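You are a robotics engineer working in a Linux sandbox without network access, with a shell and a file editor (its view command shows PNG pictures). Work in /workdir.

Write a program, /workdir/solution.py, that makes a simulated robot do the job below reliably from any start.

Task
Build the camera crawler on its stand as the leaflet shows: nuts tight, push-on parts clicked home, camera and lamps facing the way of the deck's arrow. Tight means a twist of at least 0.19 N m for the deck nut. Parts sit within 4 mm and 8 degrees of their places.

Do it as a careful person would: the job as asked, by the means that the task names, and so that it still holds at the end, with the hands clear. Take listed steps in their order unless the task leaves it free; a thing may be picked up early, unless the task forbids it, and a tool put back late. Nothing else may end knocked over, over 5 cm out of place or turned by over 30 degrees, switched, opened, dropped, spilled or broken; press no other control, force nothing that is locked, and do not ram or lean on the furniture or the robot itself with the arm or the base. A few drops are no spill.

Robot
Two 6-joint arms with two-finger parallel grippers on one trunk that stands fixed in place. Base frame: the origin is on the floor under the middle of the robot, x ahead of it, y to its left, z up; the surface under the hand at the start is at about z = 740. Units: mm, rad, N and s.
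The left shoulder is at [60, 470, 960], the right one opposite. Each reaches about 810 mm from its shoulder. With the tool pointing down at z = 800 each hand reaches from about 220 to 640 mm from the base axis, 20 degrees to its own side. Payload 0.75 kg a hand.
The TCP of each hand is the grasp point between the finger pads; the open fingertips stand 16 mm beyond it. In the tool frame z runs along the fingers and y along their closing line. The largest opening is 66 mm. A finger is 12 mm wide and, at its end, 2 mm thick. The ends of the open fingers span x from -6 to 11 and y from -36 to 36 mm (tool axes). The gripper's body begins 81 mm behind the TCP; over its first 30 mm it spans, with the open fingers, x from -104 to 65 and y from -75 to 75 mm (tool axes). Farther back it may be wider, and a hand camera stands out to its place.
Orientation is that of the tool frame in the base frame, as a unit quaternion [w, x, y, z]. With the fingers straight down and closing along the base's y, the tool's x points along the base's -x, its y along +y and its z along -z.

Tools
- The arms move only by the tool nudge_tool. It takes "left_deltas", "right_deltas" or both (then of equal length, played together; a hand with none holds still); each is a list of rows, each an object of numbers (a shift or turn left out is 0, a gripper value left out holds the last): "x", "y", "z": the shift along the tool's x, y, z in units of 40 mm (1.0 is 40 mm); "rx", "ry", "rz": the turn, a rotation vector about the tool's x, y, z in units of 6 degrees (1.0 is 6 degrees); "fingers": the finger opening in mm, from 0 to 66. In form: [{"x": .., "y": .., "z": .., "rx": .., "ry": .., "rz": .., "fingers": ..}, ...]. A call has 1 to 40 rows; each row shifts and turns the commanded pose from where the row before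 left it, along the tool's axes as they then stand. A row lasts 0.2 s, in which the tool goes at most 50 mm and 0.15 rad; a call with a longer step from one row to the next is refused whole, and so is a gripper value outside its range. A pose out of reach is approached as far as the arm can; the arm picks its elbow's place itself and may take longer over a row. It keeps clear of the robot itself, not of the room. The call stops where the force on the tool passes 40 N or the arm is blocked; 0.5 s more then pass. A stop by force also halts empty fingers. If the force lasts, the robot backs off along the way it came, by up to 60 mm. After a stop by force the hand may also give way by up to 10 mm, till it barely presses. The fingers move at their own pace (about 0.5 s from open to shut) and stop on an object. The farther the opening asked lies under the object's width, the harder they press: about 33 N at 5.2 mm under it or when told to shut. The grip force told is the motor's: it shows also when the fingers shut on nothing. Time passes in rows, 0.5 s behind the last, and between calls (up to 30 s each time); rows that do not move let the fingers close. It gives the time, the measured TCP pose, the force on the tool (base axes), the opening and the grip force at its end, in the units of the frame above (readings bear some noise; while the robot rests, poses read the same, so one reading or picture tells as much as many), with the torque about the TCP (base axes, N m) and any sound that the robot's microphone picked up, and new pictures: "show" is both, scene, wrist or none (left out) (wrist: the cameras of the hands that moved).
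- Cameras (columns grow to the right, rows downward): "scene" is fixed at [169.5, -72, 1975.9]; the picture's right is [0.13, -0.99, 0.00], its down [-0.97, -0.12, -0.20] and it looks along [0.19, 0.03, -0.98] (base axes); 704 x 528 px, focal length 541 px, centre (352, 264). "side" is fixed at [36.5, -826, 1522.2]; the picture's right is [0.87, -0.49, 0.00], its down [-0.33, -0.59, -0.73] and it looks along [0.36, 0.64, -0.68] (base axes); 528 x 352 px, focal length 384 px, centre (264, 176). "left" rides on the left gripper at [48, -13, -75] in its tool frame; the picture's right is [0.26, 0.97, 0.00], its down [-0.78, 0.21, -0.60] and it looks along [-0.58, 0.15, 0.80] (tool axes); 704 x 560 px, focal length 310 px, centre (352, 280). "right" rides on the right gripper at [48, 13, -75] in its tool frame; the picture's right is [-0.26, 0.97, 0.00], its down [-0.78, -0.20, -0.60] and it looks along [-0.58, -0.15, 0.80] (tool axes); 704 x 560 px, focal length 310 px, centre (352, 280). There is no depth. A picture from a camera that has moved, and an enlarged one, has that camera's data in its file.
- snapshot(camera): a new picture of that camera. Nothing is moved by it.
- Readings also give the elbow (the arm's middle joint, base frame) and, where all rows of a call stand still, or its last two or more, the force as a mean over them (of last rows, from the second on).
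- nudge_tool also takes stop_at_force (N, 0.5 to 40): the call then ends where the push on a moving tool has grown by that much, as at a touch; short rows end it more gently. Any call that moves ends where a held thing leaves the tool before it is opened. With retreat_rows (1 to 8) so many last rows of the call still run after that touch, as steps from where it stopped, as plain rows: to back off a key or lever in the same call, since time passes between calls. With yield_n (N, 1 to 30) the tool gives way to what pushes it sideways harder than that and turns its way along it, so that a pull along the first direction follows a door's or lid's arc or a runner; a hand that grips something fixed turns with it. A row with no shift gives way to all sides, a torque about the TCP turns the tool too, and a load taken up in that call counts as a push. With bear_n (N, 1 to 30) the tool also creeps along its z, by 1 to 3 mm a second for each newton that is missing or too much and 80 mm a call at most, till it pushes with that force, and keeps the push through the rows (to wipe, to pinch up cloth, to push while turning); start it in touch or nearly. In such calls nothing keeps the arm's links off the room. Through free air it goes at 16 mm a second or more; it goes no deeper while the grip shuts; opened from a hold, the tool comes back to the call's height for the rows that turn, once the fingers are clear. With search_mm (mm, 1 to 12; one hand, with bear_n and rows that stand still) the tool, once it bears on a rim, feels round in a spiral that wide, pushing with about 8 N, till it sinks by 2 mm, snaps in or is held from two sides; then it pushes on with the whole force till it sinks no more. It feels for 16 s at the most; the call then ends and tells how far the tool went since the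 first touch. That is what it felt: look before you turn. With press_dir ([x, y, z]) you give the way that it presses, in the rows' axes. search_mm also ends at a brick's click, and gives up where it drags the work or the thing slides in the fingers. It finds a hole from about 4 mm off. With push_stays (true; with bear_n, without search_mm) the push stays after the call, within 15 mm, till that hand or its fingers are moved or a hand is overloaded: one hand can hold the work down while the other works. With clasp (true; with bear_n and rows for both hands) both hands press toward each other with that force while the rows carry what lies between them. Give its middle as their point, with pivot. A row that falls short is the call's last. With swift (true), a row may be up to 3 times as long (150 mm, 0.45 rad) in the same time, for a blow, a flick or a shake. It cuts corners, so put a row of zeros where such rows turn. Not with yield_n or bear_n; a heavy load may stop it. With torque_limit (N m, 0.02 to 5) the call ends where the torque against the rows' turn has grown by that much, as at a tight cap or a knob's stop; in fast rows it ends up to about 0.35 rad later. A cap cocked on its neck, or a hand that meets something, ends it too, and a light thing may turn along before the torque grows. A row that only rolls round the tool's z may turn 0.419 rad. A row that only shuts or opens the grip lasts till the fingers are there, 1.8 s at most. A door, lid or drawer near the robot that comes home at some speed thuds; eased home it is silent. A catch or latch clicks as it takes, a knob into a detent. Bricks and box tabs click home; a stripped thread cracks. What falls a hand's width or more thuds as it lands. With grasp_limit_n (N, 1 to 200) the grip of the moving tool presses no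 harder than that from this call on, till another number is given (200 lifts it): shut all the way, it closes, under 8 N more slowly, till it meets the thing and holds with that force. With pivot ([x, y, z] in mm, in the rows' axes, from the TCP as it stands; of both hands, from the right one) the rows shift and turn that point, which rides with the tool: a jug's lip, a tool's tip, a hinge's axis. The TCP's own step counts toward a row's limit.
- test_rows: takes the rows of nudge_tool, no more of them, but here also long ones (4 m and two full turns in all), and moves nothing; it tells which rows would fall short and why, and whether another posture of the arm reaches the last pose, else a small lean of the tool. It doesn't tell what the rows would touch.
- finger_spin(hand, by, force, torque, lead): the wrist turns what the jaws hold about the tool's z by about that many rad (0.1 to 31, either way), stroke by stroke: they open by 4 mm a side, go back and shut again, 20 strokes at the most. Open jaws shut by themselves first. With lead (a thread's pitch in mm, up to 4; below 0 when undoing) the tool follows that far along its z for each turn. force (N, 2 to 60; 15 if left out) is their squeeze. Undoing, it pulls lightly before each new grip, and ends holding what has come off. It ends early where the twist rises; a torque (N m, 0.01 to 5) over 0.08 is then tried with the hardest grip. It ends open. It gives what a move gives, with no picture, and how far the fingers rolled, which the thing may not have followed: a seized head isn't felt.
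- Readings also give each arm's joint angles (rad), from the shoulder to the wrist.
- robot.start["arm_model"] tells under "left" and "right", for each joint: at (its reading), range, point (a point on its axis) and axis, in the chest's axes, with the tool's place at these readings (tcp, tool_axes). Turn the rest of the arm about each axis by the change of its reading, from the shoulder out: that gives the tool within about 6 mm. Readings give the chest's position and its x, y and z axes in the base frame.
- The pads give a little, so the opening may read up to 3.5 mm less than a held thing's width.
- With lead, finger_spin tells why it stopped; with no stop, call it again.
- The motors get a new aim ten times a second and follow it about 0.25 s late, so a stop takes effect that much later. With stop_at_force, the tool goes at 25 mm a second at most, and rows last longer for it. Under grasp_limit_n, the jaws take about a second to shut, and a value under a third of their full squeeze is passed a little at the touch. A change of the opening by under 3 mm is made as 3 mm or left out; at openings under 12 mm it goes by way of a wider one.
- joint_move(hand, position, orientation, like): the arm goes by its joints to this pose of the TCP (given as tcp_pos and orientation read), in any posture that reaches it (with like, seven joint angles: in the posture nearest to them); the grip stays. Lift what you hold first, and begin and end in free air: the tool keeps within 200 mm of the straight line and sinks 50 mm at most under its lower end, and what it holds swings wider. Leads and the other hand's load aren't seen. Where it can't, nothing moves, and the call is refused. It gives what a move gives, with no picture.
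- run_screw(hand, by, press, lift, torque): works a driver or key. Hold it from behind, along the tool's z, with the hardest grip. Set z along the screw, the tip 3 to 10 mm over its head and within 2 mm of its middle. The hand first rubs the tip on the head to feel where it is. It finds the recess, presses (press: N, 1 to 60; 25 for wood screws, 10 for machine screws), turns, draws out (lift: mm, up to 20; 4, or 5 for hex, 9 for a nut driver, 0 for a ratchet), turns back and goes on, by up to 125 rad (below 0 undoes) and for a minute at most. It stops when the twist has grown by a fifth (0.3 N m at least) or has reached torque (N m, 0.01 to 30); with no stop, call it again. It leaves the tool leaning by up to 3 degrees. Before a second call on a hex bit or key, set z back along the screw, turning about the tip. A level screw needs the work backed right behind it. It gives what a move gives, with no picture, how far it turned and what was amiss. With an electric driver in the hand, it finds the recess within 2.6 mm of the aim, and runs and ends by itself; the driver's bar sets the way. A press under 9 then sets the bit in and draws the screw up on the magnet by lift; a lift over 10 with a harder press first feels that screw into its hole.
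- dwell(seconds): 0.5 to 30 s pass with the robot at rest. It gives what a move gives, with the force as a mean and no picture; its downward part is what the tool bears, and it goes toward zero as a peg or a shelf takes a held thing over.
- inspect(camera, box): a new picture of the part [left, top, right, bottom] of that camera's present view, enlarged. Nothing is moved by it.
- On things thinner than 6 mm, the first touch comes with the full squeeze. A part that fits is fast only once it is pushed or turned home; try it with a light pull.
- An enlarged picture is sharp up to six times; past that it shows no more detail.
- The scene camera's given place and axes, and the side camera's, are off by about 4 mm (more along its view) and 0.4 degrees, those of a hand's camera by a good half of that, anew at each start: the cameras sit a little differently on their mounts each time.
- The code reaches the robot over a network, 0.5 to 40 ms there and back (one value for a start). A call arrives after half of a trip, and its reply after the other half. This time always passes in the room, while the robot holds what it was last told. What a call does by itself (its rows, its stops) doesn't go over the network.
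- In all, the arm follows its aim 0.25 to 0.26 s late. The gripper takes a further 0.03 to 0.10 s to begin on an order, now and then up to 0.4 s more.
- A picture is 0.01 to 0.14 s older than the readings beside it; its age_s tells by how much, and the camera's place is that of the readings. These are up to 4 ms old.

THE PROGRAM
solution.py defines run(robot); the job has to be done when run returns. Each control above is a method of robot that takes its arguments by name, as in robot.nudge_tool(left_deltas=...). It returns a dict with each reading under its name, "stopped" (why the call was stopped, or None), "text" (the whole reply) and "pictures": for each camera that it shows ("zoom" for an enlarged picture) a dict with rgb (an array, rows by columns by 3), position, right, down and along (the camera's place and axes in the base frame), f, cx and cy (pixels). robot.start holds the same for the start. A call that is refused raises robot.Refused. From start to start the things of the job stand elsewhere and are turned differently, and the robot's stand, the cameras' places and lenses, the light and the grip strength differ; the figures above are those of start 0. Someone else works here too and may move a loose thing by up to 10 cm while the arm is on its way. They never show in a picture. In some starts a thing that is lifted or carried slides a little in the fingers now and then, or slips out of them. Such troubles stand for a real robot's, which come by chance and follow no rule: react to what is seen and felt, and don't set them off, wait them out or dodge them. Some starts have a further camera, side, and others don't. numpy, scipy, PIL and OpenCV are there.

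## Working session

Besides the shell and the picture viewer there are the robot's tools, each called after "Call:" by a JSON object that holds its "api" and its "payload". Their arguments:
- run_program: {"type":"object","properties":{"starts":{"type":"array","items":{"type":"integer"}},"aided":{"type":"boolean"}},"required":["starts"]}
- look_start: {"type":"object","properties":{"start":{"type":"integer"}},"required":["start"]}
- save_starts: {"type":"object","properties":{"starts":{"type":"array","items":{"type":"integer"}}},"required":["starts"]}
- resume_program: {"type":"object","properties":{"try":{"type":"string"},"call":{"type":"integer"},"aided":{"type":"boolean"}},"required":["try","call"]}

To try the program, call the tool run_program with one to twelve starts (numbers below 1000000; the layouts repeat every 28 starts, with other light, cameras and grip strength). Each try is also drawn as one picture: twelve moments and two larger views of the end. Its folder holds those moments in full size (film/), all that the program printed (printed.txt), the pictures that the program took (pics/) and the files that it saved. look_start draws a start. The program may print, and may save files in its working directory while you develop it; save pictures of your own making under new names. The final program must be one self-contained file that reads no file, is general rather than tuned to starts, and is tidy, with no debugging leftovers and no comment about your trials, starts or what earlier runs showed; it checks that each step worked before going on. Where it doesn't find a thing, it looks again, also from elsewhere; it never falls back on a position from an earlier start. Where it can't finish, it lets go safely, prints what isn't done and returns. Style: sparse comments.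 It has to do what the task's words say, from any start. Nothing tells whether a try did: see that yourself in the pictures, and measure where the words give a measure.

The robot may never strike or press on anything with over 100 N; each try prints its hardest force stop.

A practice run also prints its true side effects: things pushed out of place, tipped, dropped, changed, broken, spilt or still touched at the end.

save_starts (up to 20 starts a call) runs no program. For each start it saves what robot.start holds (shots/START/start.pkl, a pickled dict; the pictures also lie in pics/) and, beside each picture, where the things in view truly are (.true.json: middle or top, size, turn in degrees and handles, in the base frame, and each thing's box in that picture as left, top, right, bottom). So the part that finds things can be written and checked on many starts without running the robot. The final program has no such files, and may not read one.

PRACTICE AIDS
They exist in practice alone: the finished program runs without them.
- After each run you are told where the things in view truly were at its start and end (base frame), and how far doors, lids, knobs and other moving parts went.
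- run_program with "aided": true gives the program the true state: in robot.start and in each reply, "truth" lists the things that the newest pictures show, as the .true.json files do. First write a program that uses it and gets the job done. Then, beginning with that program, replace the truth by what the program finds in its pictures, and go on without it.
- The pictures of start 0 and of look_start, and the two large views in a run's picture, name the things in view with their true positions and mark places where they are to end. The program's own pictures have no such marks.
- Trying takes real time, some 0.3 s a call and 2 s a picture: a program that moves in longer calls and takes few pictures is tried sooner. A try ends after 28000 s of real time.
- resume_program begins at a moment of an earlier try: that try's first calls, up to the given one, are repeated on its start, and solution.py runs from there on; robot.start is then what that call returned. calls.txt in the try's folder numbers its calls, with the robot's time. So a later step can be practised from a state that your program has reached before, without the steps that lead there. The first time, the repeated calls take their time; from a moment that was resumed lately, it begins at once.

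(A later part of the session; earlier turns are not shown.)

```bash
cd /workdir/dev; sed -n 1,330p p8_job.py
```

```text
# ---------------------------------------------------------------- the job

TIGHT = 0.27
PATIENCE = 8
MOST_GIVE = np.array([0.125, 0.04, 0.06, 0.1, 0.06, 0.05])
PECKS = [r * np.array([np.cos(a), np.sin(a)]) for r, n in ((1.7, 6), (3.2, 8)) for a in np.arange(n) * 2 * np.pi / n]
CUBE = np.array(list(itertools.product(BOTH, repeat=3)), float)


def parked(side):
    p = np.array([70, 210.0 * SIDES[side], 1050])
    out = p - shoulder(side)
    return frame(p, rot(EZ * np.arctan2(out[1], out[0])) @ rot(EY * np.pi))


def levelled(T, height=0.0):
    return frame((*T[:2, 3], TABLE + height)) @ turn(EZ, heading(T))


def viewpoints(arm, terrain, point, distances):
    """Tool poses with the point in good view of the hand's camera, and their costs."""
    out = point - shoulder(arm.side)
    poses = np.array([frame(point, rot(EZ * np.arctan2(out[1], out[0]))) @ turn(EY, 180 - tilt) @ turn(EX, lean) @ S
                      @ shift(0.24 * d - 48, 0, 75 - 0.97 * d)
                      for tilt in range(-15, 76, 15) for lean in (-20, 0, 20) for S in spins(45) for d in distances])
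    room = terrain.room(spread_out(poses, np.vstack([finger_points(WIDEST)[::4], BODY])), 18)
    costs = np.where(room > 25, strain(arm, poses), np.inf)
    return poses[np.isfinite(costs)], costs[np.isfinite(costs)]


def pinched(hand, T, mm, degrees):
    """Information on a held thing's pose T, known so well about the pads in the hand's axes."""
    A = np.kron(np.eye(2), hand[:3, :3].T) @ np.block([[np.eye(3), -skew(apply(hand, PAD) - T[:3, 3])], [np.zeros((3, 3)), np.eye(3)]])
    return A.T @ spread(mm, degrees) @ A


def fit_seated(view, seat):
    """Fit a part that is on its seat or part of the way in, in the seat's frame."""
    fits = []
    for height in np.linspace(0, seat.depth, 4):
        tilts = [turn(axis, a) for axis in (EX, EY) for a in (-12, 12) if 0 < height < seat.depth]
        prior = spread((1.2, 1.2, 4), (5, 5, 2) if height else 2)
        fits += [seek(view, seat.shape, shift(z=height) @ S, prior, view.hidden, 3) for S in [np.eye(4)] + tilts]
        if fits[0].score > 0.6:
            break
    fits = [f._replace(score=f.score * (f.count > 15)) for f in fits]
    return max(fits, key=lambda f: f.score * (1.1 if f is fits[0] else 1))


class Eyes(Bench):
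    """Keeps the bench's picture of the table up to date."""

    def __init__(self, robot):
        super().__init__([Arm(robot, side) for side in SIDES])
        self.robot, self.scene_error, self.ghosts = robot, np.eye(4), []

    def park(self, arm):
        if arm.miss(parked(arm.side)) > 40:
            arm.follow(clear_path(arm, Terrain(self.things(arm.load)), parked(arm.side), arm.opening))

    def travel(self, arm, T, opening=None):
        for other in self.arms:
            if other is not arm:
                self.park(other)
        arm.anchor()
        arm.follow(clear_path(arm, Terrain(self.things(arm.load)), T, opening or 0), opening=opening)
        arm.sag = arm.bias

    def enlarged(self, camera, whole, zoom):
        """The camera's view of the table, put together from enlarged pictures."""
        uv = whole.pixels(np.array([(x, y, TABLE) for x, y in grid(range(240, 801, 20), range(-620, 861, 20))]))
        uv, size, tiles = uv[((uv > 0) & (uv < whole.size)).all(1)], whole.size / zoom, []
        lo, hi = uv.min(0), np.maximum(uv.max(0), uv.min(0) + size)
        for corner in grid(*(np.linspace(a, b - s, int(np.ceil((b - a) / s))) for a, b, s in zip(lo, hi, size))):
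            corner = np.minimum(corner, whole.size - size)
            if ((uv > corner) & (uv < corner + size)).all(1).sum() > 10:
                box = [float(x) for x in np.r_[corner, corner + size]]
                tiles.append(View.of(self.robot.inspect(camera=camera, box=box)["pictures"]["zoom"]))
        view = mosaic(whole, tiles)
        view.hidden = whole.hidden
        return view

    def overview(self):
        for arm in self.arms:
            self.park(arm)
        picture = self.robot.snapshot(camera="scene")["pictures"]["scene"]
        view = self.enlarged("scene", View.of(picture, white_balance(View.of(picture))), 3)
        view.T = view.T @ self.scene_error
        return view

    def close_views(self):
        """Views from the hands, down on the places where things were last missed and then on the rest of the table."""
        for point in self.ghosts[:-3:-1] + [np.array([x, y, TABLE]) for y in (-150, 150, -450, 450, 700) for x in (380, 600)]:
            choices = []
            for arm in self.arms:
                poses, costs = viewpoints(arm, Terrain(self.things()), point, (260, 320))
                costs = costs - 12 * unit((poses @ arm.mount)[:, :3, 3] - point)[:, 2] + 5 * (poses @ arm.mount)[:, 2, 2]
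                choices += [(cost, arm, pose) for cost, pose in zip(costs, poses)]
            if choices:
                _, arm, pose = min(choices, key=lambda c: c[0])
                self.travel(arm, pose, WIDEST)
                yield self.enlarged(arm.side, arm.picture(), 2)

    def around(self, view, thing):
        near = [t for t in self.things(thing) if t.kind not in FIXTURES
                and norm(t.middle - thing.middle) < t.shape.reach + thing.shape.reach + 80]
        return [(t.shape, t.T) for t in near] + view.hidden

    def stays(self, view, thing):
        found = seek(view, thing.shape, thing.T, spread(3, 2), self.around(view, thing), 4)
        trace("fit", "stays", view, thing, found)  #D
        return found.score > {NUT: 0.5, STAND: 0.3}.get(thing.kind, 0.35) and norm(gap(found.T, thing.T) * (1, 1, 1, 40, 40, 40)) < 6

    def search(self, view, ghosts=()):
        """Look in the view for all that is missing."""
        finder = Finder(view, self.things(), ghosts)
        for again in (False, True):
            for kind in KINDS:
                for thing in finder.find(kind, self.missing(kind)) if self.missing(kind) > 0 else ():
                    thing.vote(view, self.around(view, thing), self.terrain_under(thing))
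                    self.loose.append(thing)
            if again or not self.seats:
                break
            finder.reopen()
        trace("survey", view, self)  #D
        return finder

    def follow_crawler(self, view):
        """Find the crawler again, if it was moved."""
        base = [s for s in self.seats if s.filled and s.kind in (CHASSIS, DECK)][-1]
        if not self.stays(view, base):
            riders = [t for t in self.things(base) if t.on_stand is not None]

            def tried(T, turns):
                others = [(t.shape, T @ inv(base.T) @ t.T) for t in riders]
                return seek(view.shrunk(2), base.shape, T, spread((30, 30, 0.3), (0.2, 0.2, 15)), others, 22, turns)

            rough = max((tried(shift(x, y) @ base.T, (0, -10, 10)) for x, y in grid(*[range(-90, 91, 30)] * 2)), key=lambda f: f.score)
            found = tried(rough.T, (0,))
            trace("fit", "crawler", view, base, found)  #D
            if found.score > 0.35 and found.score > 1.2 * tried(base.T, (0,)).score:
                self.move_crawler(found.T @ inv(base.on_stand))

    def survey(self):
        """Find with the scene camera whatever is not where it was; gives its view."""
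        view, building = self.overview(), any(s.filled for s in self.seats)
        if building:
            self.follow_crawler(view)
        self.loose = [t for t in self.loose if t.kind in FIXTURES or t.kind is STAND and building or self.stays(view, t)]
        if self.missing(STAND):
            self.station, self.seats, self.tow = None, [], None
        finder = self.search(view, self.ghosts[-4:])
        if self.ground is None:
            self.ground = finder.ground()
        return view

    def look_about(self, kinds):
        """Look from the hands for things of these kinds, as long as any are missing."""
        views = self.close_views()
        while any(map(self.missing, kinds)) and (view := next(views, None)):
            self.search(view)

    def calibrate(self, scene):
        """Look at the large things from many sides and work out how the arms and cameras truly stand."""
        big = [t for t in self.loose if t.kind in (STAND, RACK, BOARD, CHASSIS, DECK)]
        flat = [t for t in big if t.kind in (STAND, RACK, BOARD)]
        prior, eye = spread(25, 6), scene.T

        def sight(arm, view, thing, mm):
            view.T = arm.camera(view.joints) if arm else eye
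            view.hidden = [(finger_shape(WIDEST), view.T @ inv(arm.mount))] if arm else []
            small = view.shrunk(thing.shape.reach / 200 / view.grain(thing.middle))
            found = seek(small, thing.shape, thing.T, prior, self.around(view, thing), mm, *[(-5, 0, 5), (-15, 0, 15)] * (mm > 20))
            trace("fit", "calib", view, thing, found)  #D
            return [sighting(arm, view, thing, found, prior)] if found.score > 0.3 and found.count > 60 else []

        overhead, sightings, shots = [s for t in big for s in sight(None, scene, t, 4)], [], []
        for arm in self.arms:
            own = sorted((t for t in big if t.kind is not STAND), key=lambda t: -SIDES[arm.side] * t.middle[1])
            own = [t for t in own if t.kind is not BOARD and (t.kind is RACK) == (arm.side == "right")] or own[:1]
            taken, views = [], []
            for n, target in enumerate([self.stand, own[0], own[-1]] * 4):
                for distance in (90, 150, 260, 400)[n < 6:]:
                    poses, costs = viewpoints(arm, Terrain(self.things()), target.middle, np.add((0, 50), distance + 0.7 * target.shape.reach))
                    if len(poses) > 12:
                        break
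                if len(poses):
                    q = arm.inverse(poses) * (1, 1, 1, 1, 1, 0.5)
                    i = np.argmax(np.min([np.linalg.norm(q - p, axis=1) for p in taken] or [0 * costs], 0) - 0.5 * costs)
                    taken.append(q[i])
                    self.travel(arm, poses[i], WIDEST)
                    views.append(arm.picture())
            gains = [g for g in map(white_balance, views) if (g != 1).any()]
            arm.gains = np.median(gains, axis=0) if gains else arm.gains
            views = [view.tinted(arm.gains) for view in views]
            arm.find_fingers(views)
            for n, view in enumerate(views):
                seen = [t for t in big if view.shows(t.middle, 40) and view.grain(t.middle) < 2]
                shots += [(arm, view, t) for t in seen]
                sightings += [s for t in seen for s in sight(arm, view, t, 40 if n < 3 else 15)]
                if n in (2, 5, len(views) - 1):
                    calibrate(self.arms, overhead + sightings, flat)
        sightings = [s for shot in shots for s in sight(*shot, 5)]
        for arm in self.arms:
            if sum(s.arm is arm for s in sightings) < 4:
                raise Trouble(f"the {arm.side} hand's camera could not be calibrated")
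        self.scene_error = calibrate(self.arms, overhead + sightings, flat)
        for thing in self.loose:
            if thing not in big:
                thing.T = settled(thing.kind, eye @ self.scene_error @ inv(eye) @ thing.T, self.terrain_of_fixtures(), eye[:3, 3])

    def picture(self, arm, thing, mm):
        if arm.load:
            arm.load.T = arm.pose @ arm.hold
        return arm.picture((apply(thing.T, thing.shape.corners.reshape(-1, 1, 3)) + CUBE * mm).reshape(-1, 3))

    def look(self, arm, thing, mm=12):
        """Measure a loose thing with the hand's camera; tells whether it is there."""
        view = self.picture(arm, thing, mm + 4)
        others, terrain = self.around(view, thing), self.terrain_under(thing)
        poses = [thing.T] + [thing.T @ shift(z=25) @ turn(EX, 180)] * (thing.kind is NUT)
        found = max((fit_lying(view, thing.kind, T, terrain, others, mm) for T in poses), key=lambda f: f.score)
        trace("fit", "look", view, thing, found)  #D
        if found.score < {STAND: 0.22, NUT: 0.43}.get(thing.kind, 0.3) or found.count < 15:
            return False
        thing.T = found.T
        thing.vote(view, others, terrain)
        return True

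    def make_sure(self, arm, thing):
        """Look from other sides until it is plain where the thing's label or lens is."""
        for _ in range(2):
            if thing.sure:
                break
            poses, costs = viewpoints(arm, Terrain(self.things()), thing.middle, (170, 230, 300))
            if not len(poses):
                break
            sights = unit((poses @ arm.mount)[:, :3, 3] - thing.middle)
            rivals = np.array(lookalikes(thing.kind, thing.T))[np.argsort(-thing.votes)[:2]]
            facing = np.minimum(sights @ (rivals[:, :3, :3] @ MARKS[thing.kind].normal).T, 0.55).max(1)
            if facing.max() < 0.2:
                break
            self.travel(arm, poses[np.argmax(facing - 0.03 * costs)], WIDEST)
            self.look(arm, thing, 6)

    def look_in_hand(self, arm, mm, pivots=(0,)):
        """Measure how the thing sits in the fingers; if it looks amiss, search farther."""
        def search(mm, pivots, degrees, depths=(0,)):
            starts = [view.hand @ frame(PAD) @ turn(EY, a) @ frame(-PAD) @ arm.hold for a in pivots]
            fits = [seek(view, thing.shape, T, pinched(view.hand, T, (mm, 1 if len(depths) > 1 else 0.4, mm), degrees),
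                         self.around(view, thing), mm, depths=depths) for T in starts]
            return max(zip(fits, pivots), key=lambda f: f[0].score * (1 - 0.002 * abs(f[1])))[0]

        thing, pivots = arm.load, (0,) if arm.load.kind is NUT else pivots
        view = self.picture(arm, thing, mm + 4 + max(pivots) * DEG * thing.shape.reach)
        found = search(mm, pivots, {NUT: 1.5, ANTENNA: 2 * mm, BAR: 2 * mm}.get(thing.kind, (1.2, 2 * mm, 1.2)))
        trace("fit", "held", view, thing, found, gap(arm.hold, inv(view.hand) @ found.T))  #D
        enough = max(0.7 * arm.plainness, 0.42)
        if found.score < enough:
            view = self.picture(arm, thing, 12 + 0.6 * thing.shape.reach)
        for farther in (((0, -10, 10, -22, 22), (1.2, 18, 1.2)), (range(-90, 91, 15), (8, 18, 8), (0, -9, 9))):
            if found.score < enough:
                far = search(9, *farther)
                trace("fit", "heldfar", view, thing, far, gap(arm.hold, inv(view.hand) @ far.T))  #D
                found = far if far.score > max(1.25 * found.score, 0.36) else found
        if found.score > 0.25:
            thing.T, arm.plainness = found.T, found.score
            if not (thing.sure and thing.kind is WHEEL):
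                thing.vote(view, self.around(view, thing))
            arm.hold = inv(view.hand) @ thing.T

    def look_at_crawler(self, arm, base, mm):
        """Measure the crawler by this part of it. Gives how well that shows, over 1 if it is there; nan if too little is in view."""
        view = self.picture(arm, base, 15)
        view = view.shrunk(0.25 / view.grain(base.middle))
        others = self.around(view, self.stand if base is self.station else base)
        on_stand = np.eye(4) if base.on_stand is None else base.on_stand
        level, least = levelled(base.T, on_stand[2, 3]), {STAND: 0.25, CHASSIS: 0.42, DECK: 0.28}[base.kind]
        found = seek(view, base.shape, level, spread((mm, mm, 0.7), (0.2, 0.2, mm / 2)), others, mm)
        if found.count > 100 and found.score < least + 0.14:
            far = seek(view, base.shape, level, spread((15, 15, 0.7), (0.2, 0.2, 8)), others, 15, (0, -3, 3, -6, 6))
            found = far if far.score > 1.1 * found.score else found
        trace("fit", "base", view, base, found, gap(level, found.T))  #D
        if found.count < (35 if found.score > 0.5 else 60 if found.score > least else 90):
            return np.nan
        if found.score > least:
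            self.move_crawler(found.T @ inv(on_stand))
        return found.score / least

    def shown(self, arm, tool, thing):
        """How much of the thing's outline the hand's camera would see from that pose."""
        view = View(arm.lens.rgb, arm.lens.f, *arm.lens.centre, tool @ arm.mount)
        view.hidden = [(finger_shape(round(arm.width if arm.load else WIDEST)), tool)]
        if arm.load:
            arm.load.T = tool @ arm.hold
        return outline(view, thing.shape, thing.T, self.around(view, self.stand if thing is self.station else thing)).weight.sum()

    def peeks(self, arm, base, hover):
        """Poses near the hover from which the base shows past the held part, the best first."""
        terrain = Terrain(self.things(arm.load))
        points = np.vstack([finger_points(round(arm.width)), BODY, apply(arm.hold, arm.load.shape.skin)])
        if self.shown(arm, hover, base) > 130:
            yield hover
        poses = [raised(arm, shift(x, y) @ hover, z) for step, z in ((55, 20), (85, 80)) for x, y in grid(*[step * np.arange(-2, 3)] * 2)]
        poses = [T for T in poses if terrain.room(apply(T, points), 18) > 15 and np.isfinite(strain(arm, T))]
        yield from sorted(poses, key=lambda T: 0.6 * norm(gap(T, hover)[:3]) - min(self.shown(arm, T, base), 220))[:2]

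    def vantage(self, thing, taken):
        """The arm and pose with the best slanting view of the thing; its line of sight joins those that were taken."""
        terrain, choices = Terrain(self.things()), []
        for arm in self.arms:
            poses, costs = viewpoints(arm, terrain, thing.middle, np.add((110, 160, 260), thing.shape.reach))
            eyes = poses @ arm.mount
            sights = unit(eyes[:, :3, 3] - thing.middle)
            costs = 0.5 * costs + 12 * (sights[:, 2] - 0.75) ** 2 + np.linalg.norm(eyes[:, :3, 3] - thing.middle, axis=1) / 100
            costs += np.linalg.norm(poses[:, :3, 3] - arm.pose[:3, 3], axis=1) / 200 + sum(4 * (sights @ s > 0.85) for s in taken)
            for _ in range(min(6, len(costs))):
                i = costs.argmin()
                choices.append((costs[i] - 3 * np.log(self.shown(arm, poses[i], thing) + 1), arm, poses[i], sights[i]))
                costs += 3 * (sights @ sights[i] > 0.93)
        if not choices:
            return None, None
        _, arm, pose, sight = min(choices, key=lambda c: c[0])
        taken.append(sight)
        return arm, pose

    def look_at_seat(self, seat, sights):
        """How the part lies over this seat, seen from other sides than the sights so far; None if it isn't there."""
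```

```bash
cd /workdir/dev; sed -n 330,620p p8_job.py
```

```text
        """How the part lies over this seat, seen from other sides than the sights so far; None if it isn't there."""
        def agreement(T):
            return np.mean([seek(view, seat.shape, T, spread(1.5, 3), view.hidden, 3).score for view in views])

        views, offs, there, best = [], [], False, (0, None)
        base = next((s for s in self.seats if s.kind is DECK and s.done), seat.base)
        for _ in range(3):
            arm, pose = self.vantage(seat, sights)
            if not arm:
                break
            self.travel(arm, pose, WIDEST)
            there |= self.look_at_crawler(arm, base, 4) > 1
            view = self.picture(arm, seat, seat.depth + 12 * len(views))
            view.T, view.hidden = inv(seat.T) @ view.T, [(shape, inv(seat.T) @ T) for shape, T in self.around(view, seat)]
            near = fit_seated(view, seat)
            trace("seated", view, seat, near)  #D
            if near.score > 0.5:
                return near.T
            far = seek(view, seat.shape, shift(z=seat.depth), spread(12, 12), view.hidden, 22, (0, -15, 15), (0, -15, 15))
            trace("seated", view, seat, far)  #D
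            views, offs = views + [view], offs + [(near.T, 1), (far.T, 0.85)]
            best = max(((agreement(T) * trust, T) for T, trust in offs), key=lambda b: b[0])
            trace("say", "agreement", best[0], mmdeg(gap(np.eye(4), best[1])))  #D
            if len(views) > 1 and best[0] > 0.42:
                return best[1]
        if not there:
            raise Trouble("the crawler is not where it was")
        return best[1] if best[0] > 0.3 else None


class Job(Eyes):
    calibrated = laid_out = False
    target = last_hold = None

    def over(self, arm, tool, least, opening=WIDEST):
        """A pose well above the tool pose, with a good view of what is there."""
        tool = tool @ shift(z=-20)
        points = apply(tool, np.vstack([finger_points(opening), BODY]))
        return raised(arm, tool, max(least, 12 - Terrain(self.things(arm.load)).room(points, 6)))

    def approach(self, thing, plan):
        """Bring a hand over the thing and measure it, till the plan holds; gives the route and the tool's pose for the grip."""
        sights = []
        for attempt in range(6):
            route = plan()
            if route:
                arm, pose = route.pick.arm, self.over(route.pick.arm, route.pick.tool, 25 + thing.shape.reach / 2)
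            elif len(sights) < 2:
                arm, pose = self.vantage(thing, sights)
            else:
                break
            before = thing.T
            if arm:
                self.travel(arm, pose, WIDEST)
            if not arm or not self.look(arm, thing):
                self.loose.remove(thing)
                self.ghosts.append(thing.middle)
                raise Trouble(f"the {thing.kind.name} is not where it was")
            step = thing.T @ inv(before)
            if not thing.sure and not attempt:
                self.make_sure(arm, thing)
            elif route and norm(gap(before, thing.T) * (1, 1, 1, 50, 50, 50)) < 5 + 3 * max(attempt - 1, 0):
                part, tool = step @ route.pick.part, step @ route.pick.tool
                cost, opening = access(Terrain(self.things(thing)), thing.kind, route.pick.grip, part, tool)
                if np.isfinite(cost + strain(arm, tool)):
                    return route, route.pick._replace(part=part, tool=tool), opening
        if not self.in_the_way(thing, 0):
            self.loose.remove(thing)
        raise Trouble(f"the {thing.kind.name} can't be got at")

    def lower(self, arm, tool, up, heights):
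        """Go down toward the pose in stages, to stop early on meeting something."""
        for height in heights:
            for _ in range(2):
                arm.line(frame(height * up) @ tool)
                trace("lower", height, gap(frame(height * up) @ tool, arm.pose), (arm.force, arm.side, arm.joints.round(2), arm.pose[:3, 3].round(), (arm.bias * 1e3).round())) if (arm.pose[:3, 3] - tool[:3, 3]) @ up > height + 3.5 else None  #D
                if (arm.pose[:3, 3] - tool[:3, 3]) @ up < height + 3.5:
                    break
            else:
                raise Trouble("the hand met something")

    def pinch(self, arm, thing, tool, opening, width):
        up = way_out(thing.kind, thing.T, tool)
        height = (arm.pose[:3, 3] - tool[:3, 3]) @ up
        arm.line(raised(arm, frame(30 * up) @ tool, max(height - 30, 0)), opening=opening)
        arm.reach(frame(30 * up) @ tool, 1.0, 3)
        self.lower(arm, tool, up, (18, 8, 0))
        arm.reach(tool, 1.0, 1)
        arm.grip(0)
        trace("pinch", arm.width, width, gap(tool, arm.pose))  #D
        if not width - 4.5 < arm.width < width + 6:
            raise Trouble("the grip missed")

    def take(self, thing, plan):
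        route, pick, opening = self.approach(thing, plan)
        arm, kind = pick.arm, thing.kind
        self.last_hold = kind, pick.hold
        room = Terrain(self.things(thing)).room(apply(pick.tool, finger_points(opening)))
        tool = shift(z=-room * (kind in (ANTENNA, BAR) and room < 6)) @ pick.tool
        self.pinch(arm, thing, tool, opening, kind.widths[pick.grip])
        arm.load, arm.pick, arm.hold, arm.plainness = thing, pick, inv(tool) @ pick.tool @ inv(kind.grips[pick.grip]), 0.7
        arm.line(frame(30 * way_up(tool)) @ tool)
        arm.line(raised(arm, arm.pose, 25))
        self.check_hold(arm, 4)
        if arm.width > kind.widths[pick.grip] + 3:
            raise Trouble(f"the {kind.name} is askew in the fingers")
        return route

    def check_hold(self, arm, mm):
        if not arm.holding:
            raise Trouble(f"the {arm.load.kind.name} slipped out")
        self.look_in_hand(arm, mm)
        if arm.swing > 1.2:
            raise Trouble(f"the {arm.load.kind.name} is held the wrong way round")

    def let_go(self, arm):
        thing, tool = arm.load, arm.pose
        thing.T = tool @ arm.hold
        opening = access(Terrain(self.things(thing)), thing.kind, arm.pick.grip, thing.T, tool, True)[1]
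        arm.grip(opening)
        arm.load = None
        self.withdraw(arm, way_out(thing.kind, thing.T, tool))

    def withdraw(self, arm, way=None):
        tool = arm.pose
        for height in (6, 30):
            arm.line(frame(height * (way_up(tool) if way is None else way)) @ tool)
        arm.line(raised(arm, arm.pose, 20))
        arm.anchor()

    def lay(self, arm, T):
        thing = arm.load
        self.travel(arm, raised(arm, T @ inv(arm.hold), 30))
        if not arm.holding:
            raise Trouble(f"the {thing.kind.name} slipped out")
        self.look_in_hand(arm, 3)

        def goal(height):
            return shift(z=height) @ T @ inv(arm.hold)

        try:
            self.lower(arm, goal(0), EZ, (18, 8))
        except Trouble:
            cv2.circle(self.ground, (T[:2, 3] - AREA_LO).astype(int)[::-1].tolist(), 45, 0, -1)
            raise
        arm.reach(goal(8), 1.5, 2)
        arm.line(goal(-0.5), free=False)
        self.let_go(arm)
        thing.T = T

    def drag(self):
        """Tow the stand to its station by one of its tabs."""
        stand, tab = self.stand, self.tow[0]
        before = stand.T
        leg = best_tow(self.arms, Terrain(self.things(stand)), self.stand_way(), tab)
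        if leg is None:
            self.station = self.tow = None
            raise Trouble("the stand can't be got at")
        arm, grip, path = leg
        self.travel(arm, self.over(arm, path[0], 60), WIDEST)
        if not self.look(arm, stand):
            raise Trouble("the stand is not where it was")
        hold, width = inv(before) @ path[0], STAND.widths[grip]
        self.pinch(arm, stand, stand.T @ hold, width + 22, width)
        with suppress(Trouble):
            self.haul(arm, hold, apply(path[-1], PAD)[:2])
        arm.bias = arm.sag
        arm.line(arm.pose, free=False)
        arm.grip(width + 22)
        arm.line(frame(25 * way_up(arm.pose)) @ arm.pose)
        self.travel(arm, self.over(arm, stand.T @ hold, 60), WIDEST)
        if not self.look(arm, stand):
            raise Trouble("the stand was lost from view")
        if norm(apply(stand.T, tab)[:2] - self.tow[1]) < 15:
            self.tow = None
            self.plan_for(STAND.twin_near(stand.T, self.station.T))
            astray = self.tows < 2 and self.snags()
        else:
            astray = norm(apply(stand.T, tab) - apply(path[-1], PAD)) > 20
        if astray:
            self.station = self.tow = None
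            self.tows += 1

    def haul(self, arm, hold, goal):
        """Draw the pinched tab to the goal, stride by stride, leaning as far ahead as the soft joints need."""
        stand, tab, width, gone = self.stand, self.tow[0], arm.width, []
        ahead = unit(np.r_[goal - apply(arm.pose, PAD)[:2], 0])
        arm.bias = arm.sag + arm.give(11 * ahead, PAD)
        while (goal - apply(arm.pose, PAD)[:2]) @ ahead[:2] > 4:
            before = arm.pose
            arm.bias = arm.sag + np.clip(arm.bias - arm.sag, -MOST_GIVE, MOST_GIVE)
            arm.line(towing_way(stand.T, tab, goal)[1] @ hold)
            gone.append((arm.pose - before)[:3, 3] @ ahead)
            trace("drag", gap(stand.T @ hold, arm.pose), arm.force, arm.width, gone[-1], ((arm.bias - arm.sag) * 1e3).round())  #D
            if arm.width < width - 4 or len(gone) > 5 and sum(gone[-4:]) < 5:
                raise Trouble("the stand does not follow")
            stand.T = towed(stand.T, tab, apply(arm.pose, PAD)[None, :2])[0]
            view, pin = arm.picture().shrunk(2), apply(stand.T, tab)
            found = max((fit([view], STAND.shape, stand.T, spread((6, 6, 0.5), (0.3, 0.3, 8)), self.around(view, stand),
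                             start=frame(pin) @ turn(EZ, a) @ frame(-pin) @ stand.T) for a in (0, -4, 4, -8, 8)), key=lambda f: f.score)
            trace("fit", "tow", view, stand, found)  #D
            if found.score > 0.25:
                stand.T = levelled(found.T)

    def set_up(self):
        view = self.survey()
        if self.missing(STAND) or self.missing(RACK) + self.missing(BOARD) > 1:
            raise Trouble("the stand and the kit can't be found")
        self.calibrate(view)
        self.calibrated = True

    def put_aside(self, part, seats, away_from=None):
        """Lay the part ready for one of the seats; tells whether there was a way."""
        for _ in range(7):
            if self.way_aside(part, seats, away_from) is None:
                break
            route = self.take(part, lambda: self.way_aside(part, seats, away_from))
            self.lay(route.pick.arm, route.put.part)
            trace("checkpoint", self)  #D
            if route.relays <= 1:
                return True
        return False

    def unblock(self, part):
        return any([self.put_aside(t, self.empty_seats(t.kind), part) for t in self.blockers(part)])

    def lay_out(self):
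        """Lay the misplaced parts ready; one that can't be got at may come free when the others are moved."""
        waiting = [(part, seat) for part, seat in self.misplaced() if not self.put_aside(part, [seat])]
        for part, seat in waiting:
            if not self.tow or self.in_the_way(part, 0):
                self.unblock(part)
            self.put_aside(part, [seat])

    def place_stand(self):
        if self.station is None:
            self.look_about(KINDS[3:])
            self.choose_station()
            self.laid_out = False
        elif not self.laid_out:
            self.lay_out()
            self.laid_out = True
        else:
            self.drag()
            self.laid_out = bool(self.tow)

    def aim_at(self, arm, seat, goal):
        """Bring the held part close over its seat and measure both; goal gives the tool's pose for a height."""
        seen = []
        for pose in self.peeks(arm, seat.base, self.over(arm, goal(seat.depth + 10), 25, round(arm.width))):
            self.travel(arm, pose)
            self.check_hold(arm, 4)
            seen.append(self.look_at_crawler(arm, seat.base, 6))
            if seen[-1] > 1:
                break
        else:
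            if not np.isnan(seen).all():
                raise Trouble("the crawler is not where it was")
        low = goal(HELD_ABOVE.get(seat.kind, 0) + 5)
        if arm.swing > 0.25 and not np.isfinite(strain(arm, low) + crowding(Terrain(self.things(arm.load)), low, arm.width)):
            raise Trouble(f"the {seat.kind.name} has swung in the fingers")
        self.travel(arm, raised(arm, goal(seat.depth + 10), 25))
        arm.reach(goal(seat.depth + 8), 1.0, 2)
        self.check_hold(arm, 2)
        if self.look_at_crawler(arm, seat.base, 2) < 0.55:
            raise Trouble("the crawler has moved")

    def insert(self, arm, seat, twin):
        """Put the held part on its seat, as far as it goes in the fingers, and let go."""
        def goal(height, aside=(0, 0)):
            return seat.T @ shift(*aside, height) @ twin @ inv(arm.hold)

        def place():
            return (inv(seat.T) @ arm.pose @ arm.hold)[:3, 3] - twin[:3, 3]

        def sink(aside):
            """Go down till the part stops; tells whether it has gone in."""
            while (level := place()[2]) > floor + 2:
                arm.line(goal(max(min(level - step, seat.depth - step + 1), floor - 1), aside), free=False)
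                tell("down")  #D
                if level - place()[2] < step / 3:
                    break
            return place()[2] < max(floor + 2, seat.depth - 4.5)

        def peck(aside):
            arm.line(goal(place()[2] + 3, aside), free=False)
            return sink(aside)

        def tell(what):  #D
            trace("say", what, seat.kind.name, mmdeg(gap(seat.T @ twin, arm.pose @ arm.hold)), "F", arm.force, "w", arm.width, f"t {R.clock:.0f}")  #D
```

```bash
cd /workdir/dev; sed -n 620,880p p8_job.py
```

```text
        floor, step = (10, 3) if seat.kind is BUMPER else (0, 4.5)
        arm.snapped, self.target = False, seat
        for aside in ((0, 0), (0, 0), (2, 0), (-2, 0), (0, 2), (0, -2)):
            self.aim_at(arm, seat, goal)
            trace("relative", arm.load, seat)  #D
            arm.reach(goal(seat.depth + 3.5, aside), 0.5, 4, (arm.hold @ inv(twin))[:3, 3])
            trace("hover", self, seat, twin)  #D
            tell("hover")  #D
            if not sink(aside):
                if seat.kind in (BUMPER, BAR, NUT):
                    any(peck(aside + off) for off in PECKS)
                else:
                    arm.feel(12, 4)
                    tell("felt")  #D
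            self.look_in_hand(arm, 3, (0, -7, 7, -15, 15))
            tell("seen")  #D
            inside = place()[2] < max(floor + 2.5, seat.depth - 5) and norm(place()[:2]) < 4.5 and (seat.kind is not NUT or place()[2] > 2.2)
            if inside and seat.push_on and not arm.snapped:
                arm.press(25, arm.hold[:3, 3], apply(goal(-5), arm.hold[:3, 3])[2])
                inside = place()[2] < 4
            if inside or arm.snapped:
                break
            self.back_out(arm, seat.depth + 12 - place()[2])
        else:
            raise Trouble(f"the {seat.kind.name} does not go on")
        part = arm.load
        self.let_go(arm)
        self.loose.remove(part)
        seat.filled, seat.fast, self.target = True, arm.snapped, None

    def back_out(self, arm, height):
        arm.line(shift(z=height) @ arm.pose)
        arm.line(raised(arm, arm.pose, 20))

    def handiest(self, tools, opening):
        """The arm and the one of these tool poses that suit each other best."""
        terrain, options = Terrain(self.things()), []
        for arm in self.arms:
            costs = strain(arm, tools, 12) + (arm.miss(parked(arm.side)) < 40)
            options += [(cost + crowding(terrain, tool, opening), arm, tool) for cost, tool in zip(costs, tools) if np.isfinite(cost)]
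        cost, arm, tool = min(options, key=lambda o: o[0], default=(np.inf, None, None))
        if not np.isfinite(cost):
            raise Trouble("neither hand can get there")
        return arm, tool

    def pat(self, seat, off):
        """Press the part down with the fingertips; off is its pose over the seat. Tells whether they got down to its top's place."""
        opening, poses = PRESSES[seat.kind]
        top = apply(poses[0], TIP)
        lift = max(apply(seat.T @ off, seat.shape.skin)[:, 2].max() - apply(seat.T, seat.shape.skin)[:, 2].max(), 0) + 8
        arm, tool = self.handiest(shift(z=lift) @ (seat.T @ seat.kind.twins[:24 if seat.kind in (NUT, ANTENNA) else 1, None] @ poses).reshape(-1, 4, 4), opening)
        self.travel(arm, raised(arm, tool, 25), opening)
        arm.reach(tool, 1.0, 3, TIP)
        arm.snapped = False
        arm.press(25 if seat.push_on else 5, TIP, apply(seat.T, top)[2] - (5 if seat.push_on else 1.5))
        over = apply(inv(seat.T) @ arm.pose, TIP)[2] - top[2]
        trace("say", "pat", over)  #D
        self.withdraw(arm)
        seat.fast = seat.fast or arm.snapped
        return abs(over) < 2.5

    def stroke(self, arm, drags):
        """Turn the pinched nut as far as the wrist goes, by small steps once its twist grows beyond the drags of free turning.
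        Gives the most twist that it has stood, and the hand's places while it turned freely."""
        places, rises, origin = [arm.pose[:3, 3]], [], None
        while arm.q[5] < 2.65 and arm.width > 20:
            near = origin is not None
            twist = arm.roll(0.05 if near else min(1.38, 2.75 - arm.q[5]), torque_limit=0.4 if near else 0.12)
            rises.append(twist - np.median(drags or [min(twist, 0.15)]))
            trace("say", "roll", arm.q[5], twist, rises[-1], arm.width, arm.pose[:3, 3] - places[0], arm.reply["stopped"] is not None)  #D
            if rises[-1] > TIGHT:
                return rises[-1], places
            if near and norm((arm.pose[:3, 3] - origin)[:2]) > 1.6:
                return np.mean(sorted(rises)[-3:]), places
            if max(rises[-2:]) > 0.08 or arm.reply["stopped"]:
                origin = origin if near else arm.pose[:3, 3]
            else:
                origin = None
                drags.append(twist)
                places.append(arm.pose[:3, 3])
        return 0.0, places

    def tighten(self, seat):
        """Screw the nut down stroke by stroke, till it is tight or the fingers keep slipping on it at twist enough."""
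        tools = shift(z=6) @ seat.T @ np.array(spins(90)) @ shift(z=18 + PAD[2]) @ turn(EY, 180)
        arm, tool = self.handiest(tools, 34)
        centre, drags, twists = tool[:3, 3].copy(), [], [0.0]
        self.travel(arm, raised(arm, tool, 45), 34)
        try:
            for stroke in range(13):
                start = arm.solve(frame(centre - min(0.86 * stroke, 6) * EZ, tool[:3, :3]))
                start[5] = -2.75
                arm.follow([np.r_[arm.q[:5], start[5]]])
                if not stroke:
                    arm.reach(raised(arm, arm.forward(start), 22), 1.0, 2, PAD * EZ)
                arm.reach(arm.forward(start), 0.7, 3, PAD * EZ)
                arm.grip(0)
                if not 20 < arm.width < 27:
                    raise Trouble("the nut is not between the fingers")
                twist, places = self.stroke(arm, drags)
                twists = sorted(twists + [twist])
                seat.threaded |= twist > 0.12
                if twists[-1] > TIGHT or twists[-2] > TIGHT - 0.06:
                    seat.fast = True
                    return
                if len(places) == 5:
                    centre[:2] = np.mean(places, 0)[:2]
                arm.follow([arm.q], free=False)
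                arm.grip(34)
        finally:
            arm.follow([arm.q], free=False)
            arm.grip(34)
            self.withdraw(arm)

    def finish(self, seat):
        """See that the part on this seat is home and fast; else it is loose again."""
        off, sights, down = None, [], 0
        for attempt in range(4):
            if not seat.fast:
                off = self.look_at_seat(seat, sights)
            trace("truth", seat)  #D
            home = off is not None and -5 < off[2, 3] < (6 if down else 2.5) and angle(off[:3, 2], EZ) < 4.5 and norm(off[:2, 3]) < 3.5
            if seat.fast or home and seat.kind is not NUT and down >= 3 * seat.push_on:
                seat.done = True
                return
            if off is None or norm(off[:2, 3]) > 7 or attempt == 3:
                break
            if seat.kind is NUT and off[2, 3] < 9:
                self.tighten(seat)
            else:
                down += self.pat(seat, off)
            trace("checkpoint", self)  #D
        if seat.threaded:
            raise Trouble("a deck nut can't be made tight")
        seat.filled = False
        if off is None:
            self.ghosts.append(seat.middle + 100 * EZ)
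        else:
            self.loose.append(Thing(seat.kind, seat.T @ off))
        raise Trouble(f"the {seat.kind.name} is not home")

    def fit_next(self, kind):
        self.look_about([kind])
        pairs = self.pairs(kind, self.things())
        if not pairs:
            raise Missing(f"a {kind.name} can't be found")
        part, seat, route = min(pairs, key=lambda pair: not self.in_the_way(pair[0], 0))
        if cost_of(route) > RELAY and self.unblock(part):
            return
        route = self.take(part, lambda: self.routes([part], [seat], self.things())[0][0])
        if route.relays:
            self.lay(route.pick.arm, route.put.part)
        else:
            self.insert(route.pick.arm, seat, inv(seat.entry) @ route.put.part)

    def advance(self):
        """Do the next thing that is due."""
        if not self.calibrated:
            return self.set_up()
        self.reserve = RESERVE * (self.station is None or bool(self.tow) or not self.laid_out)
        if self.reserve:
            return self.place_stand()
        seat = next(s for s in self.seats if not s.done)
        waiting = [s for s in self.seats if s.filled and not s.done]
        strays = [t for t in self.parts if t.kind is not seat.kind and self.in_the_way(t, 0)]
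        if waiting:
            self.finish(waiting[0])
        elif not strays or not self.put_aside(strays[0], self.empty_seats(strays[0].kind)):
            self.fit_next(seat.kind)

    def place_for(self, arm):
        """Where the held thing can be laid down as it is held; best where it came from."""
        thing, terrain = arm.load, Terrain(self.things(arm.load))
        places = free_places(self.arms, thing.kind, Terrain(self.things(thing) + self.seats), self.ground)
        usable = lookup(self.ground, arm.pick.part[:3, 3]) and not self.in_the_way(Thing(thing.kind, arm.pick.part), 0)
        back = lookalikes(thing.kind, arm.pick.part) if usable else []
        parts = np.concatenate([np.reshape(back, (-1, 4, 4)), (np.reshape(places, (-1, 1, 4, 4)) @ thing.kind.twins).reshape(-1, 4, 4)])
        tools = parts @ inv(arm.hold)
        costs = strain(arm, tools, 30) + 3 * (np.arange(len(parts)) >= len(back))
        for i in np.argsort(costs)[:np.isfinite(costs).sum()]:
            if crowding(terrain, tools[i], arm.width + 8) < 4:
                return parts[i]
        T = arm.pick.tool @ arm.hold
        return shift(z=-terrain.room(apply(T, thing.shape.skin))) @ T

    def empty_hands(self):
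        """Put down what is held and get the hands clear."""
        for arm in self.arms:
            if arm.load and not arm.holding:
                self.loose.remove(arm.load)
                arm.load.T, thing, arm.load = arm.pose @ arm.hold, arm.load, None
                if self.target and norm((thing.middle - self.target.middle)[:2]) < 20:
                    self.target.filled = True
            if arm.load:
                arm.line(raised(arm, arm.pose, 30))
                self.look_in_hand(arm, 6)
                self.lay(arm, self.place_for(arm))
            elif arm.miss(parked(arm.side)) > 40:
                arm.grip(min(arm.width + 8, WIDEST))
                self.withdraw(arm)
        self.target = None

    def doubt(self):
        """Have the parts that merely lie on their seats, and aren't covered, looked at again."""
        covered = any(s.filled and s.kind is DECK for s in self.seats)
        for seat in self.seats:
            if seat.kind in (BUMPER, BAR) or seat.kind in (WHEEL, BATTERY) and not covered:
                seat.done = False

    def build(self):
        failures, most, troubled, checked = 0, 0, False, False
        for _ in range(160):
            done = sum(s.done for s in self.seats)
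            if done > most:
                failures, most = 0, done
            if self.seats and done == len(self.seats):
                if checked:
                    return
                checked = True
                self.doubt()
            try:
                if troubled:
                    self.empty_hands()
                    self.survey()
                troubled, self.last_hold = False, None
                self.advance()
                trace("checkpoint", self)  #D
            except (Trouble, ValueError, self.robot.Refused) as trouble:
                trace("trouble", trouble)  #D
                failures, troubled = failures + (3 if isinstance(trouble, Missing) else 1), True
                if failures > PATIENCE:
                    raise
                if self.last_hold:
                    self.shunned[self.last_hold[0]][self.last_hold[1]] += 3
                if failures % 4 == 3:
                    self.doubt()
        raise Trouble("it takes too many steps")

    def stand_down(self):
        """Put down what is held, or else let go of it where it is, and park the arms."""
        with suppress(Trouble, ValueError, self.robot.Refused):
            self.empty_hands()
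        for arm in self.arms:
            with suppress(Trouble, ValueError, self.robot.Refused):
                if arm.load:
                    arm.line(shift(z=-Terrain(self.things(arm.load)).room(apply(arm.pose @ arm.hold, arm.load.shape.skin))) @ arm.pose)
                    self.let_go(arm)
                self.park(arm)


def run(robot):
    job = Job(robot)
    try:
        job.build()
    except (Trouble, ValueError, robot.Refused) as trouble:
        print(f"Stopped: {trouble}.")
    finally:
        job.stand_down()
        undone = [seat.kind.name for seat in job.seats if not seat.done] if job.seats else ["everything"]
        print(f"Not done: {', '.join(undone)}." if undone else "The crawler is built.")
```

```bash
cd /workdir/dev; python3 -c "
import cv2,glob
f=sorted(glob.glob('../runs/045_start1025/pics/*scene*.png')); print(f[:4])
im=cv2.imread(f[0]); cv2.imwrite('../pics/m.png',cv2.resize(im,None,fx=1.6,fy=1.6))"; sed -n 1,60p ../runs/045_start1025/log.txt | cut -c1-400 | grep -v "fit calib" | head -30
```

```text
['../runs/045_start1025/pics/000_scene.png', '../runs/045_start1025/pics/004_scene.png', '../runs/045_start1025/pics/1081_scene.png', '../runs/045_start1025/pics/1118_scene.png']
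[11] survey [('leaf', [728.0, 125.0, 871.0]), ('part', [449.0, -207.0, 756.0]), ('boar', [447.0, 417.0, 749.0]), ('stan', [535.0, 118.0, 768.0]), ('deck', [516.0, 309.0, 767.0]), ('chas', [391.0, 568.0, 777.0]), ('batt', [816.0, 777.0, 754.0]), ('rece', [300.0, 246.0, 752.0]), ('bump', [360.0, -439.0, 750.0]), ('bump', [337.0, -323.0, 759.0]), ('whee', [484.0, -201.0, 786.0]), ('whee', [309.0, -54
[38] fingers left 0.80 [-1.92  0.22 -1.53 -0.   -0.    0.  ]
[38] calibrate [2.15 2.09 1.1  1.21 0.75 1.26 5.6  1.   0.38 0.82 0.6 ] [[    1.61    -4.3      0.56   -11.99    30.87    -2.36]
 [  -58.51   -44.69   -89.92     4.7     -0.77    -0.07]
 [ 4477.43 -1833.22  1088.64     1.01     2.58     0.  ]
 [   -0.       0.      -0.      -0.       0.      -0.  ]
 [    0.      -0.       0.       0.       0.       0.  ]
 [    0.      -0.       0.       0.      -0.      -0.  ]
 [ 1438.22   385.24 -5892.88    -6.13    -6.15     3.59]]
[38] calibrate [1.85 1.96 1.26 1.21 0.7  0.73 5.83 0.92 0.55 1.09 0.73 1.23 0.84 0.59 1.08 0.55 1.03 0.7  1.04] [[    3.15    -3.57     0.86   -12.8     30.33     0.11]
 [ -157.84    30.87   -70.8     -2.49     1.71     0.  ]
 [ 3350.79  -515.21  1151.65    -1.91     4.76     0.  ]
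 [   -0.      -0.      -0.       0.      -0.      -0.  ]
 [   -0.      -0.      -0.      -0.      -0.       0.  ]
 [    0.       0.      -0.      -0.       0.       0.  ]
 [  809.97   934.56 -6074.75    -6.83    -6.8      2.09]]
[38] calibrate [2.46 1.81 1.02 0.99 0.43 0.54 5.86 1.53 1.16 0.98 0.65 1.54 1.59 0.65 1.1  0.32 0.67 0.82 1.01 0.92 1.18 0.59 0.94 0.81 1.26 3.36 2.21 1.63 0.42 0.76 1.92 0.81 0.85] [[    1.75    -6.34     1.75   -11.89    30.54    -1.57]
 [  -76.47   -34.42  -400.84    -1.38    -0.43    -0.05]
 [ 3166.88  -316.29  1497.67    -0.51     7.84     0.  ]
 [    0.      -0.       0.      -0.      -0.       0.  ]
 [   -0.      -0.       0.      -0.       0.      -0.  ]
 [   -0.      -0.       0.      -0.      -0.      -0.  ]
 [  444.65   834.94 -7242.01    -7.5     -5.87     1.06]]
[67] fingers right 0.84 [-0.58  0.76 -2.26 -0.   -0.   -0.  ]
```

View /workdir/pics/m.png

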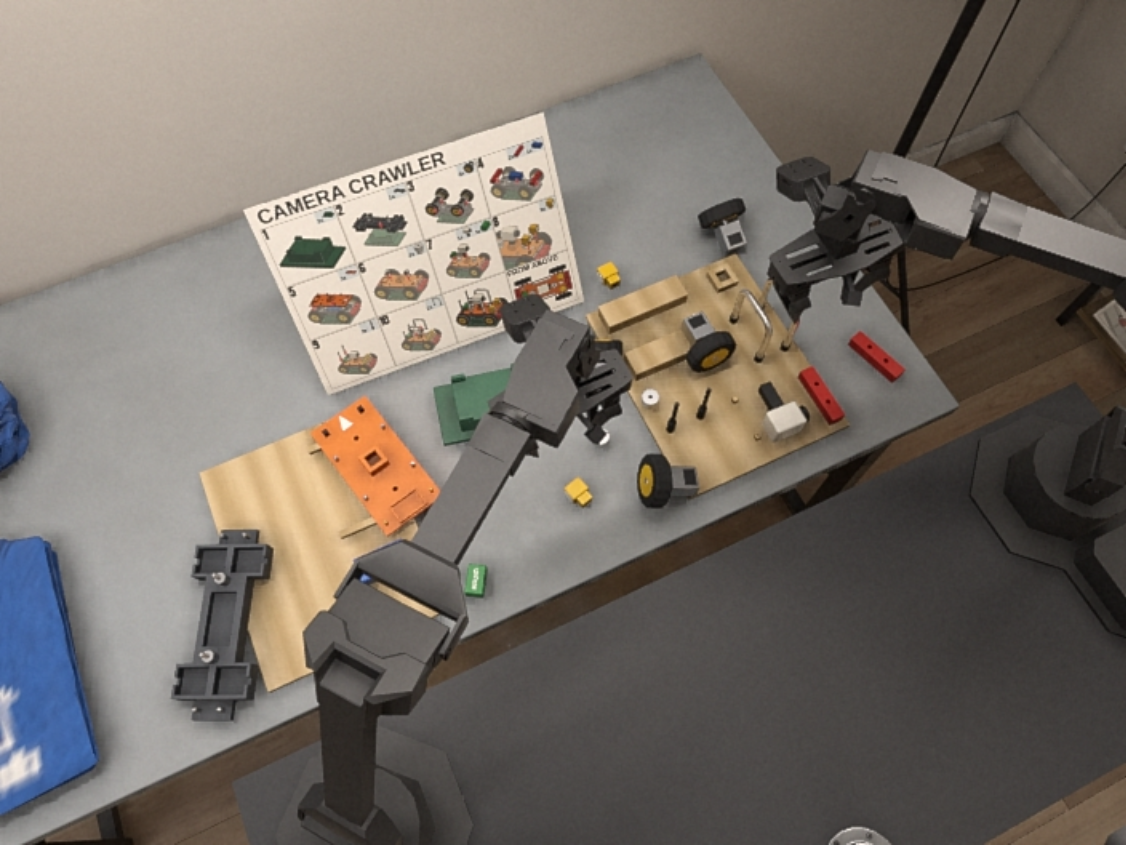

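```bash
cd /workdir/dev; cat show.py | head -50; grep -n "survey" dev.py | head; cat t30.py; sed -n 1,40p lib.py
```

```text
# show.py run [tags] [from] [to] [size] [cols]: overlay of the logged fits
from lib import *
R=None; src=open('/workdir/dev/dev.py').read(); exec(src[src.index('class Un'):src.index('def trace')])
def fits(run):
    f=open(glob.glob(f'/workdir/runs/{run}*/fits.pkl')[0],'rb'); out=[]
    while True:
        try: d=Un(f).load()
        except EOFError: return out
        d['view']=View(cv2.imdecode(d['jpg'],1),d['f'],*d['centre'],d['T']); out.append(d)
if __name__=='__main__':
    a=sys.argv[1:]+[None]*6; tags=(a[1] or 'all').split(','); lo,hi=int(a[2] or 0),int(a[3] or 99999); size=int(a[4] or 330); ims=[]
    for d in fits(a[0]):
        if ('all' in tags or d['tag'] in tags) and lo<=d['n']<=hi and d['view'].size[0]>8:
            ims.append(draw(d['view'],d['kind'].shape,d['found'].T,d['others'],pad=40,size=size,text=f"{d['n']} {d['tag']} {d['found'].score:.2f} {d['found'].count:.0f}"))
    print(len(ims)); save(tile(ims[:40],int(a[5] or 1500//size)))
44:    elif what == "survey": say("survey", [(t.kind.name[:4], t.middle.round().tolist()) for t in a[1].loose])
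from lib import *
R=None; src=open('/workdir/dev/dev.py').read(); exec(src[src.index('class Un'):src.index('def trace')])
np.set_printoptions(precision=2, suppress=True, linewidth=200)
def ck(run,n):
    j=Un(open(glob.glob(f'/workdir/runs/{run}*/ck{n}.pkl')[0],'rb')).load()
    for a in j.arms: a.base=getattr(a,'base',np.eye(4))
    return j
from util import *
import time,pickle,sys
def trace(*a): pass
def use(*ps):
    for p in ps: f=glob.glob(f'/workdir/dev/p{p}_*.py')[0]; exec(compile(open(f).read(),f,'exec'),globals())
use(*sorted(os.path.basename(f)[1] for f in glob.glob('/workdir/dev/p[1-9]_*.py')))
NAME={'work stand':STAND,'crawler chassis':CHASSIS,'crawler deck':DECK,'drive wheel unit':WHEEL,'battery pack':BATTERY,'crawler bumper':BUMPER,'radio receiver':RECEIVER,'mast camera':CAMERA,'deck nut':NUT,'roll bar':BAR}
def scene(s):
    d=sorted(glob.glob(f'/workdir/runs/*_start{s}/truth.json'))[0][:-11]; w=load(d+'/pics/002_scene.png'); g=white_balance(View.of(w))
    tiles=[View.of(load(f)) for f in sorted(glob.glob(d+'/pics/*zoom.png'))]
    return mosaic(View.of(w,g),[t for t in tiles if abs(t.f/tiles[0].f-1)<.01]),json.load(open(d+'/truth.json'))
def pic(v): return dict(rgb=v.rgb,f=v.f,cx=v.centre[0],cy=v.centre[1],position=v.T[:3,3],right=v.T[:3,0],down=v.T[:3,1],along=v.T[:3,2])
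def draw(view,shape,T,others=(),pad=14,size=300,text=None):
    line=outline(view,shape,T,others,3000); uv=view.pixels(apply(T,line.points))
    if not len(uv): return np.zeros((10,10,3),np.uint8)
    lo=np.maximum(uv.min(0)-pad,0).astype(int); hi=np.minimum(uv.max(0)+pad,view.size).astype(int); k=size/max(hi-lo)
    im=cv2.resize(view.rgb[lo[1]:hi[1],lo[0]:hi[0]],None,fx=k,fy=k,interpolation=cv2.INTER_CUBIC)
    im=(255*(np.arange(256)/255)**0.8).astype(np.uint8)[im]
    for p in (uv-lo)*k-0.5: cv2.circle(im,tuple((p*16).astype(int)),10,(255,0,255),-1,cv2.LINE_AA,4)
    if text: cv2.putText(im,text,(2,12),0,.42,(0,0,255),1)
    return im
class A:
    def __init__(s,side): s.side=side; s.offsets=np.zeros(6); s.base=np.eye(4)
    forward=Arm.forward; inverse=Arm.inverse
def found(s):
    th=[Thing(KINDS[k],T) for k,T in pickle.load(open(f'/tmp/found{s}.pkl','rb'))]
    d=sorted(glob.glob(f'/workdir/runs/*_start{s}/truth.json'))[0][:-11]; eye=np.array(json.load(open(d+'/pics/002_scene.json'))['position'])
    ter=Terrain([t for t in th if t.kind in FIXTURES])
    for t in th:
        if t.kind not in FIXTURES:
            T=settled(t.kind,t.T,ter,eye); t.flat=T is not t.T
            if t.flat: t.T=T
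    return th
```

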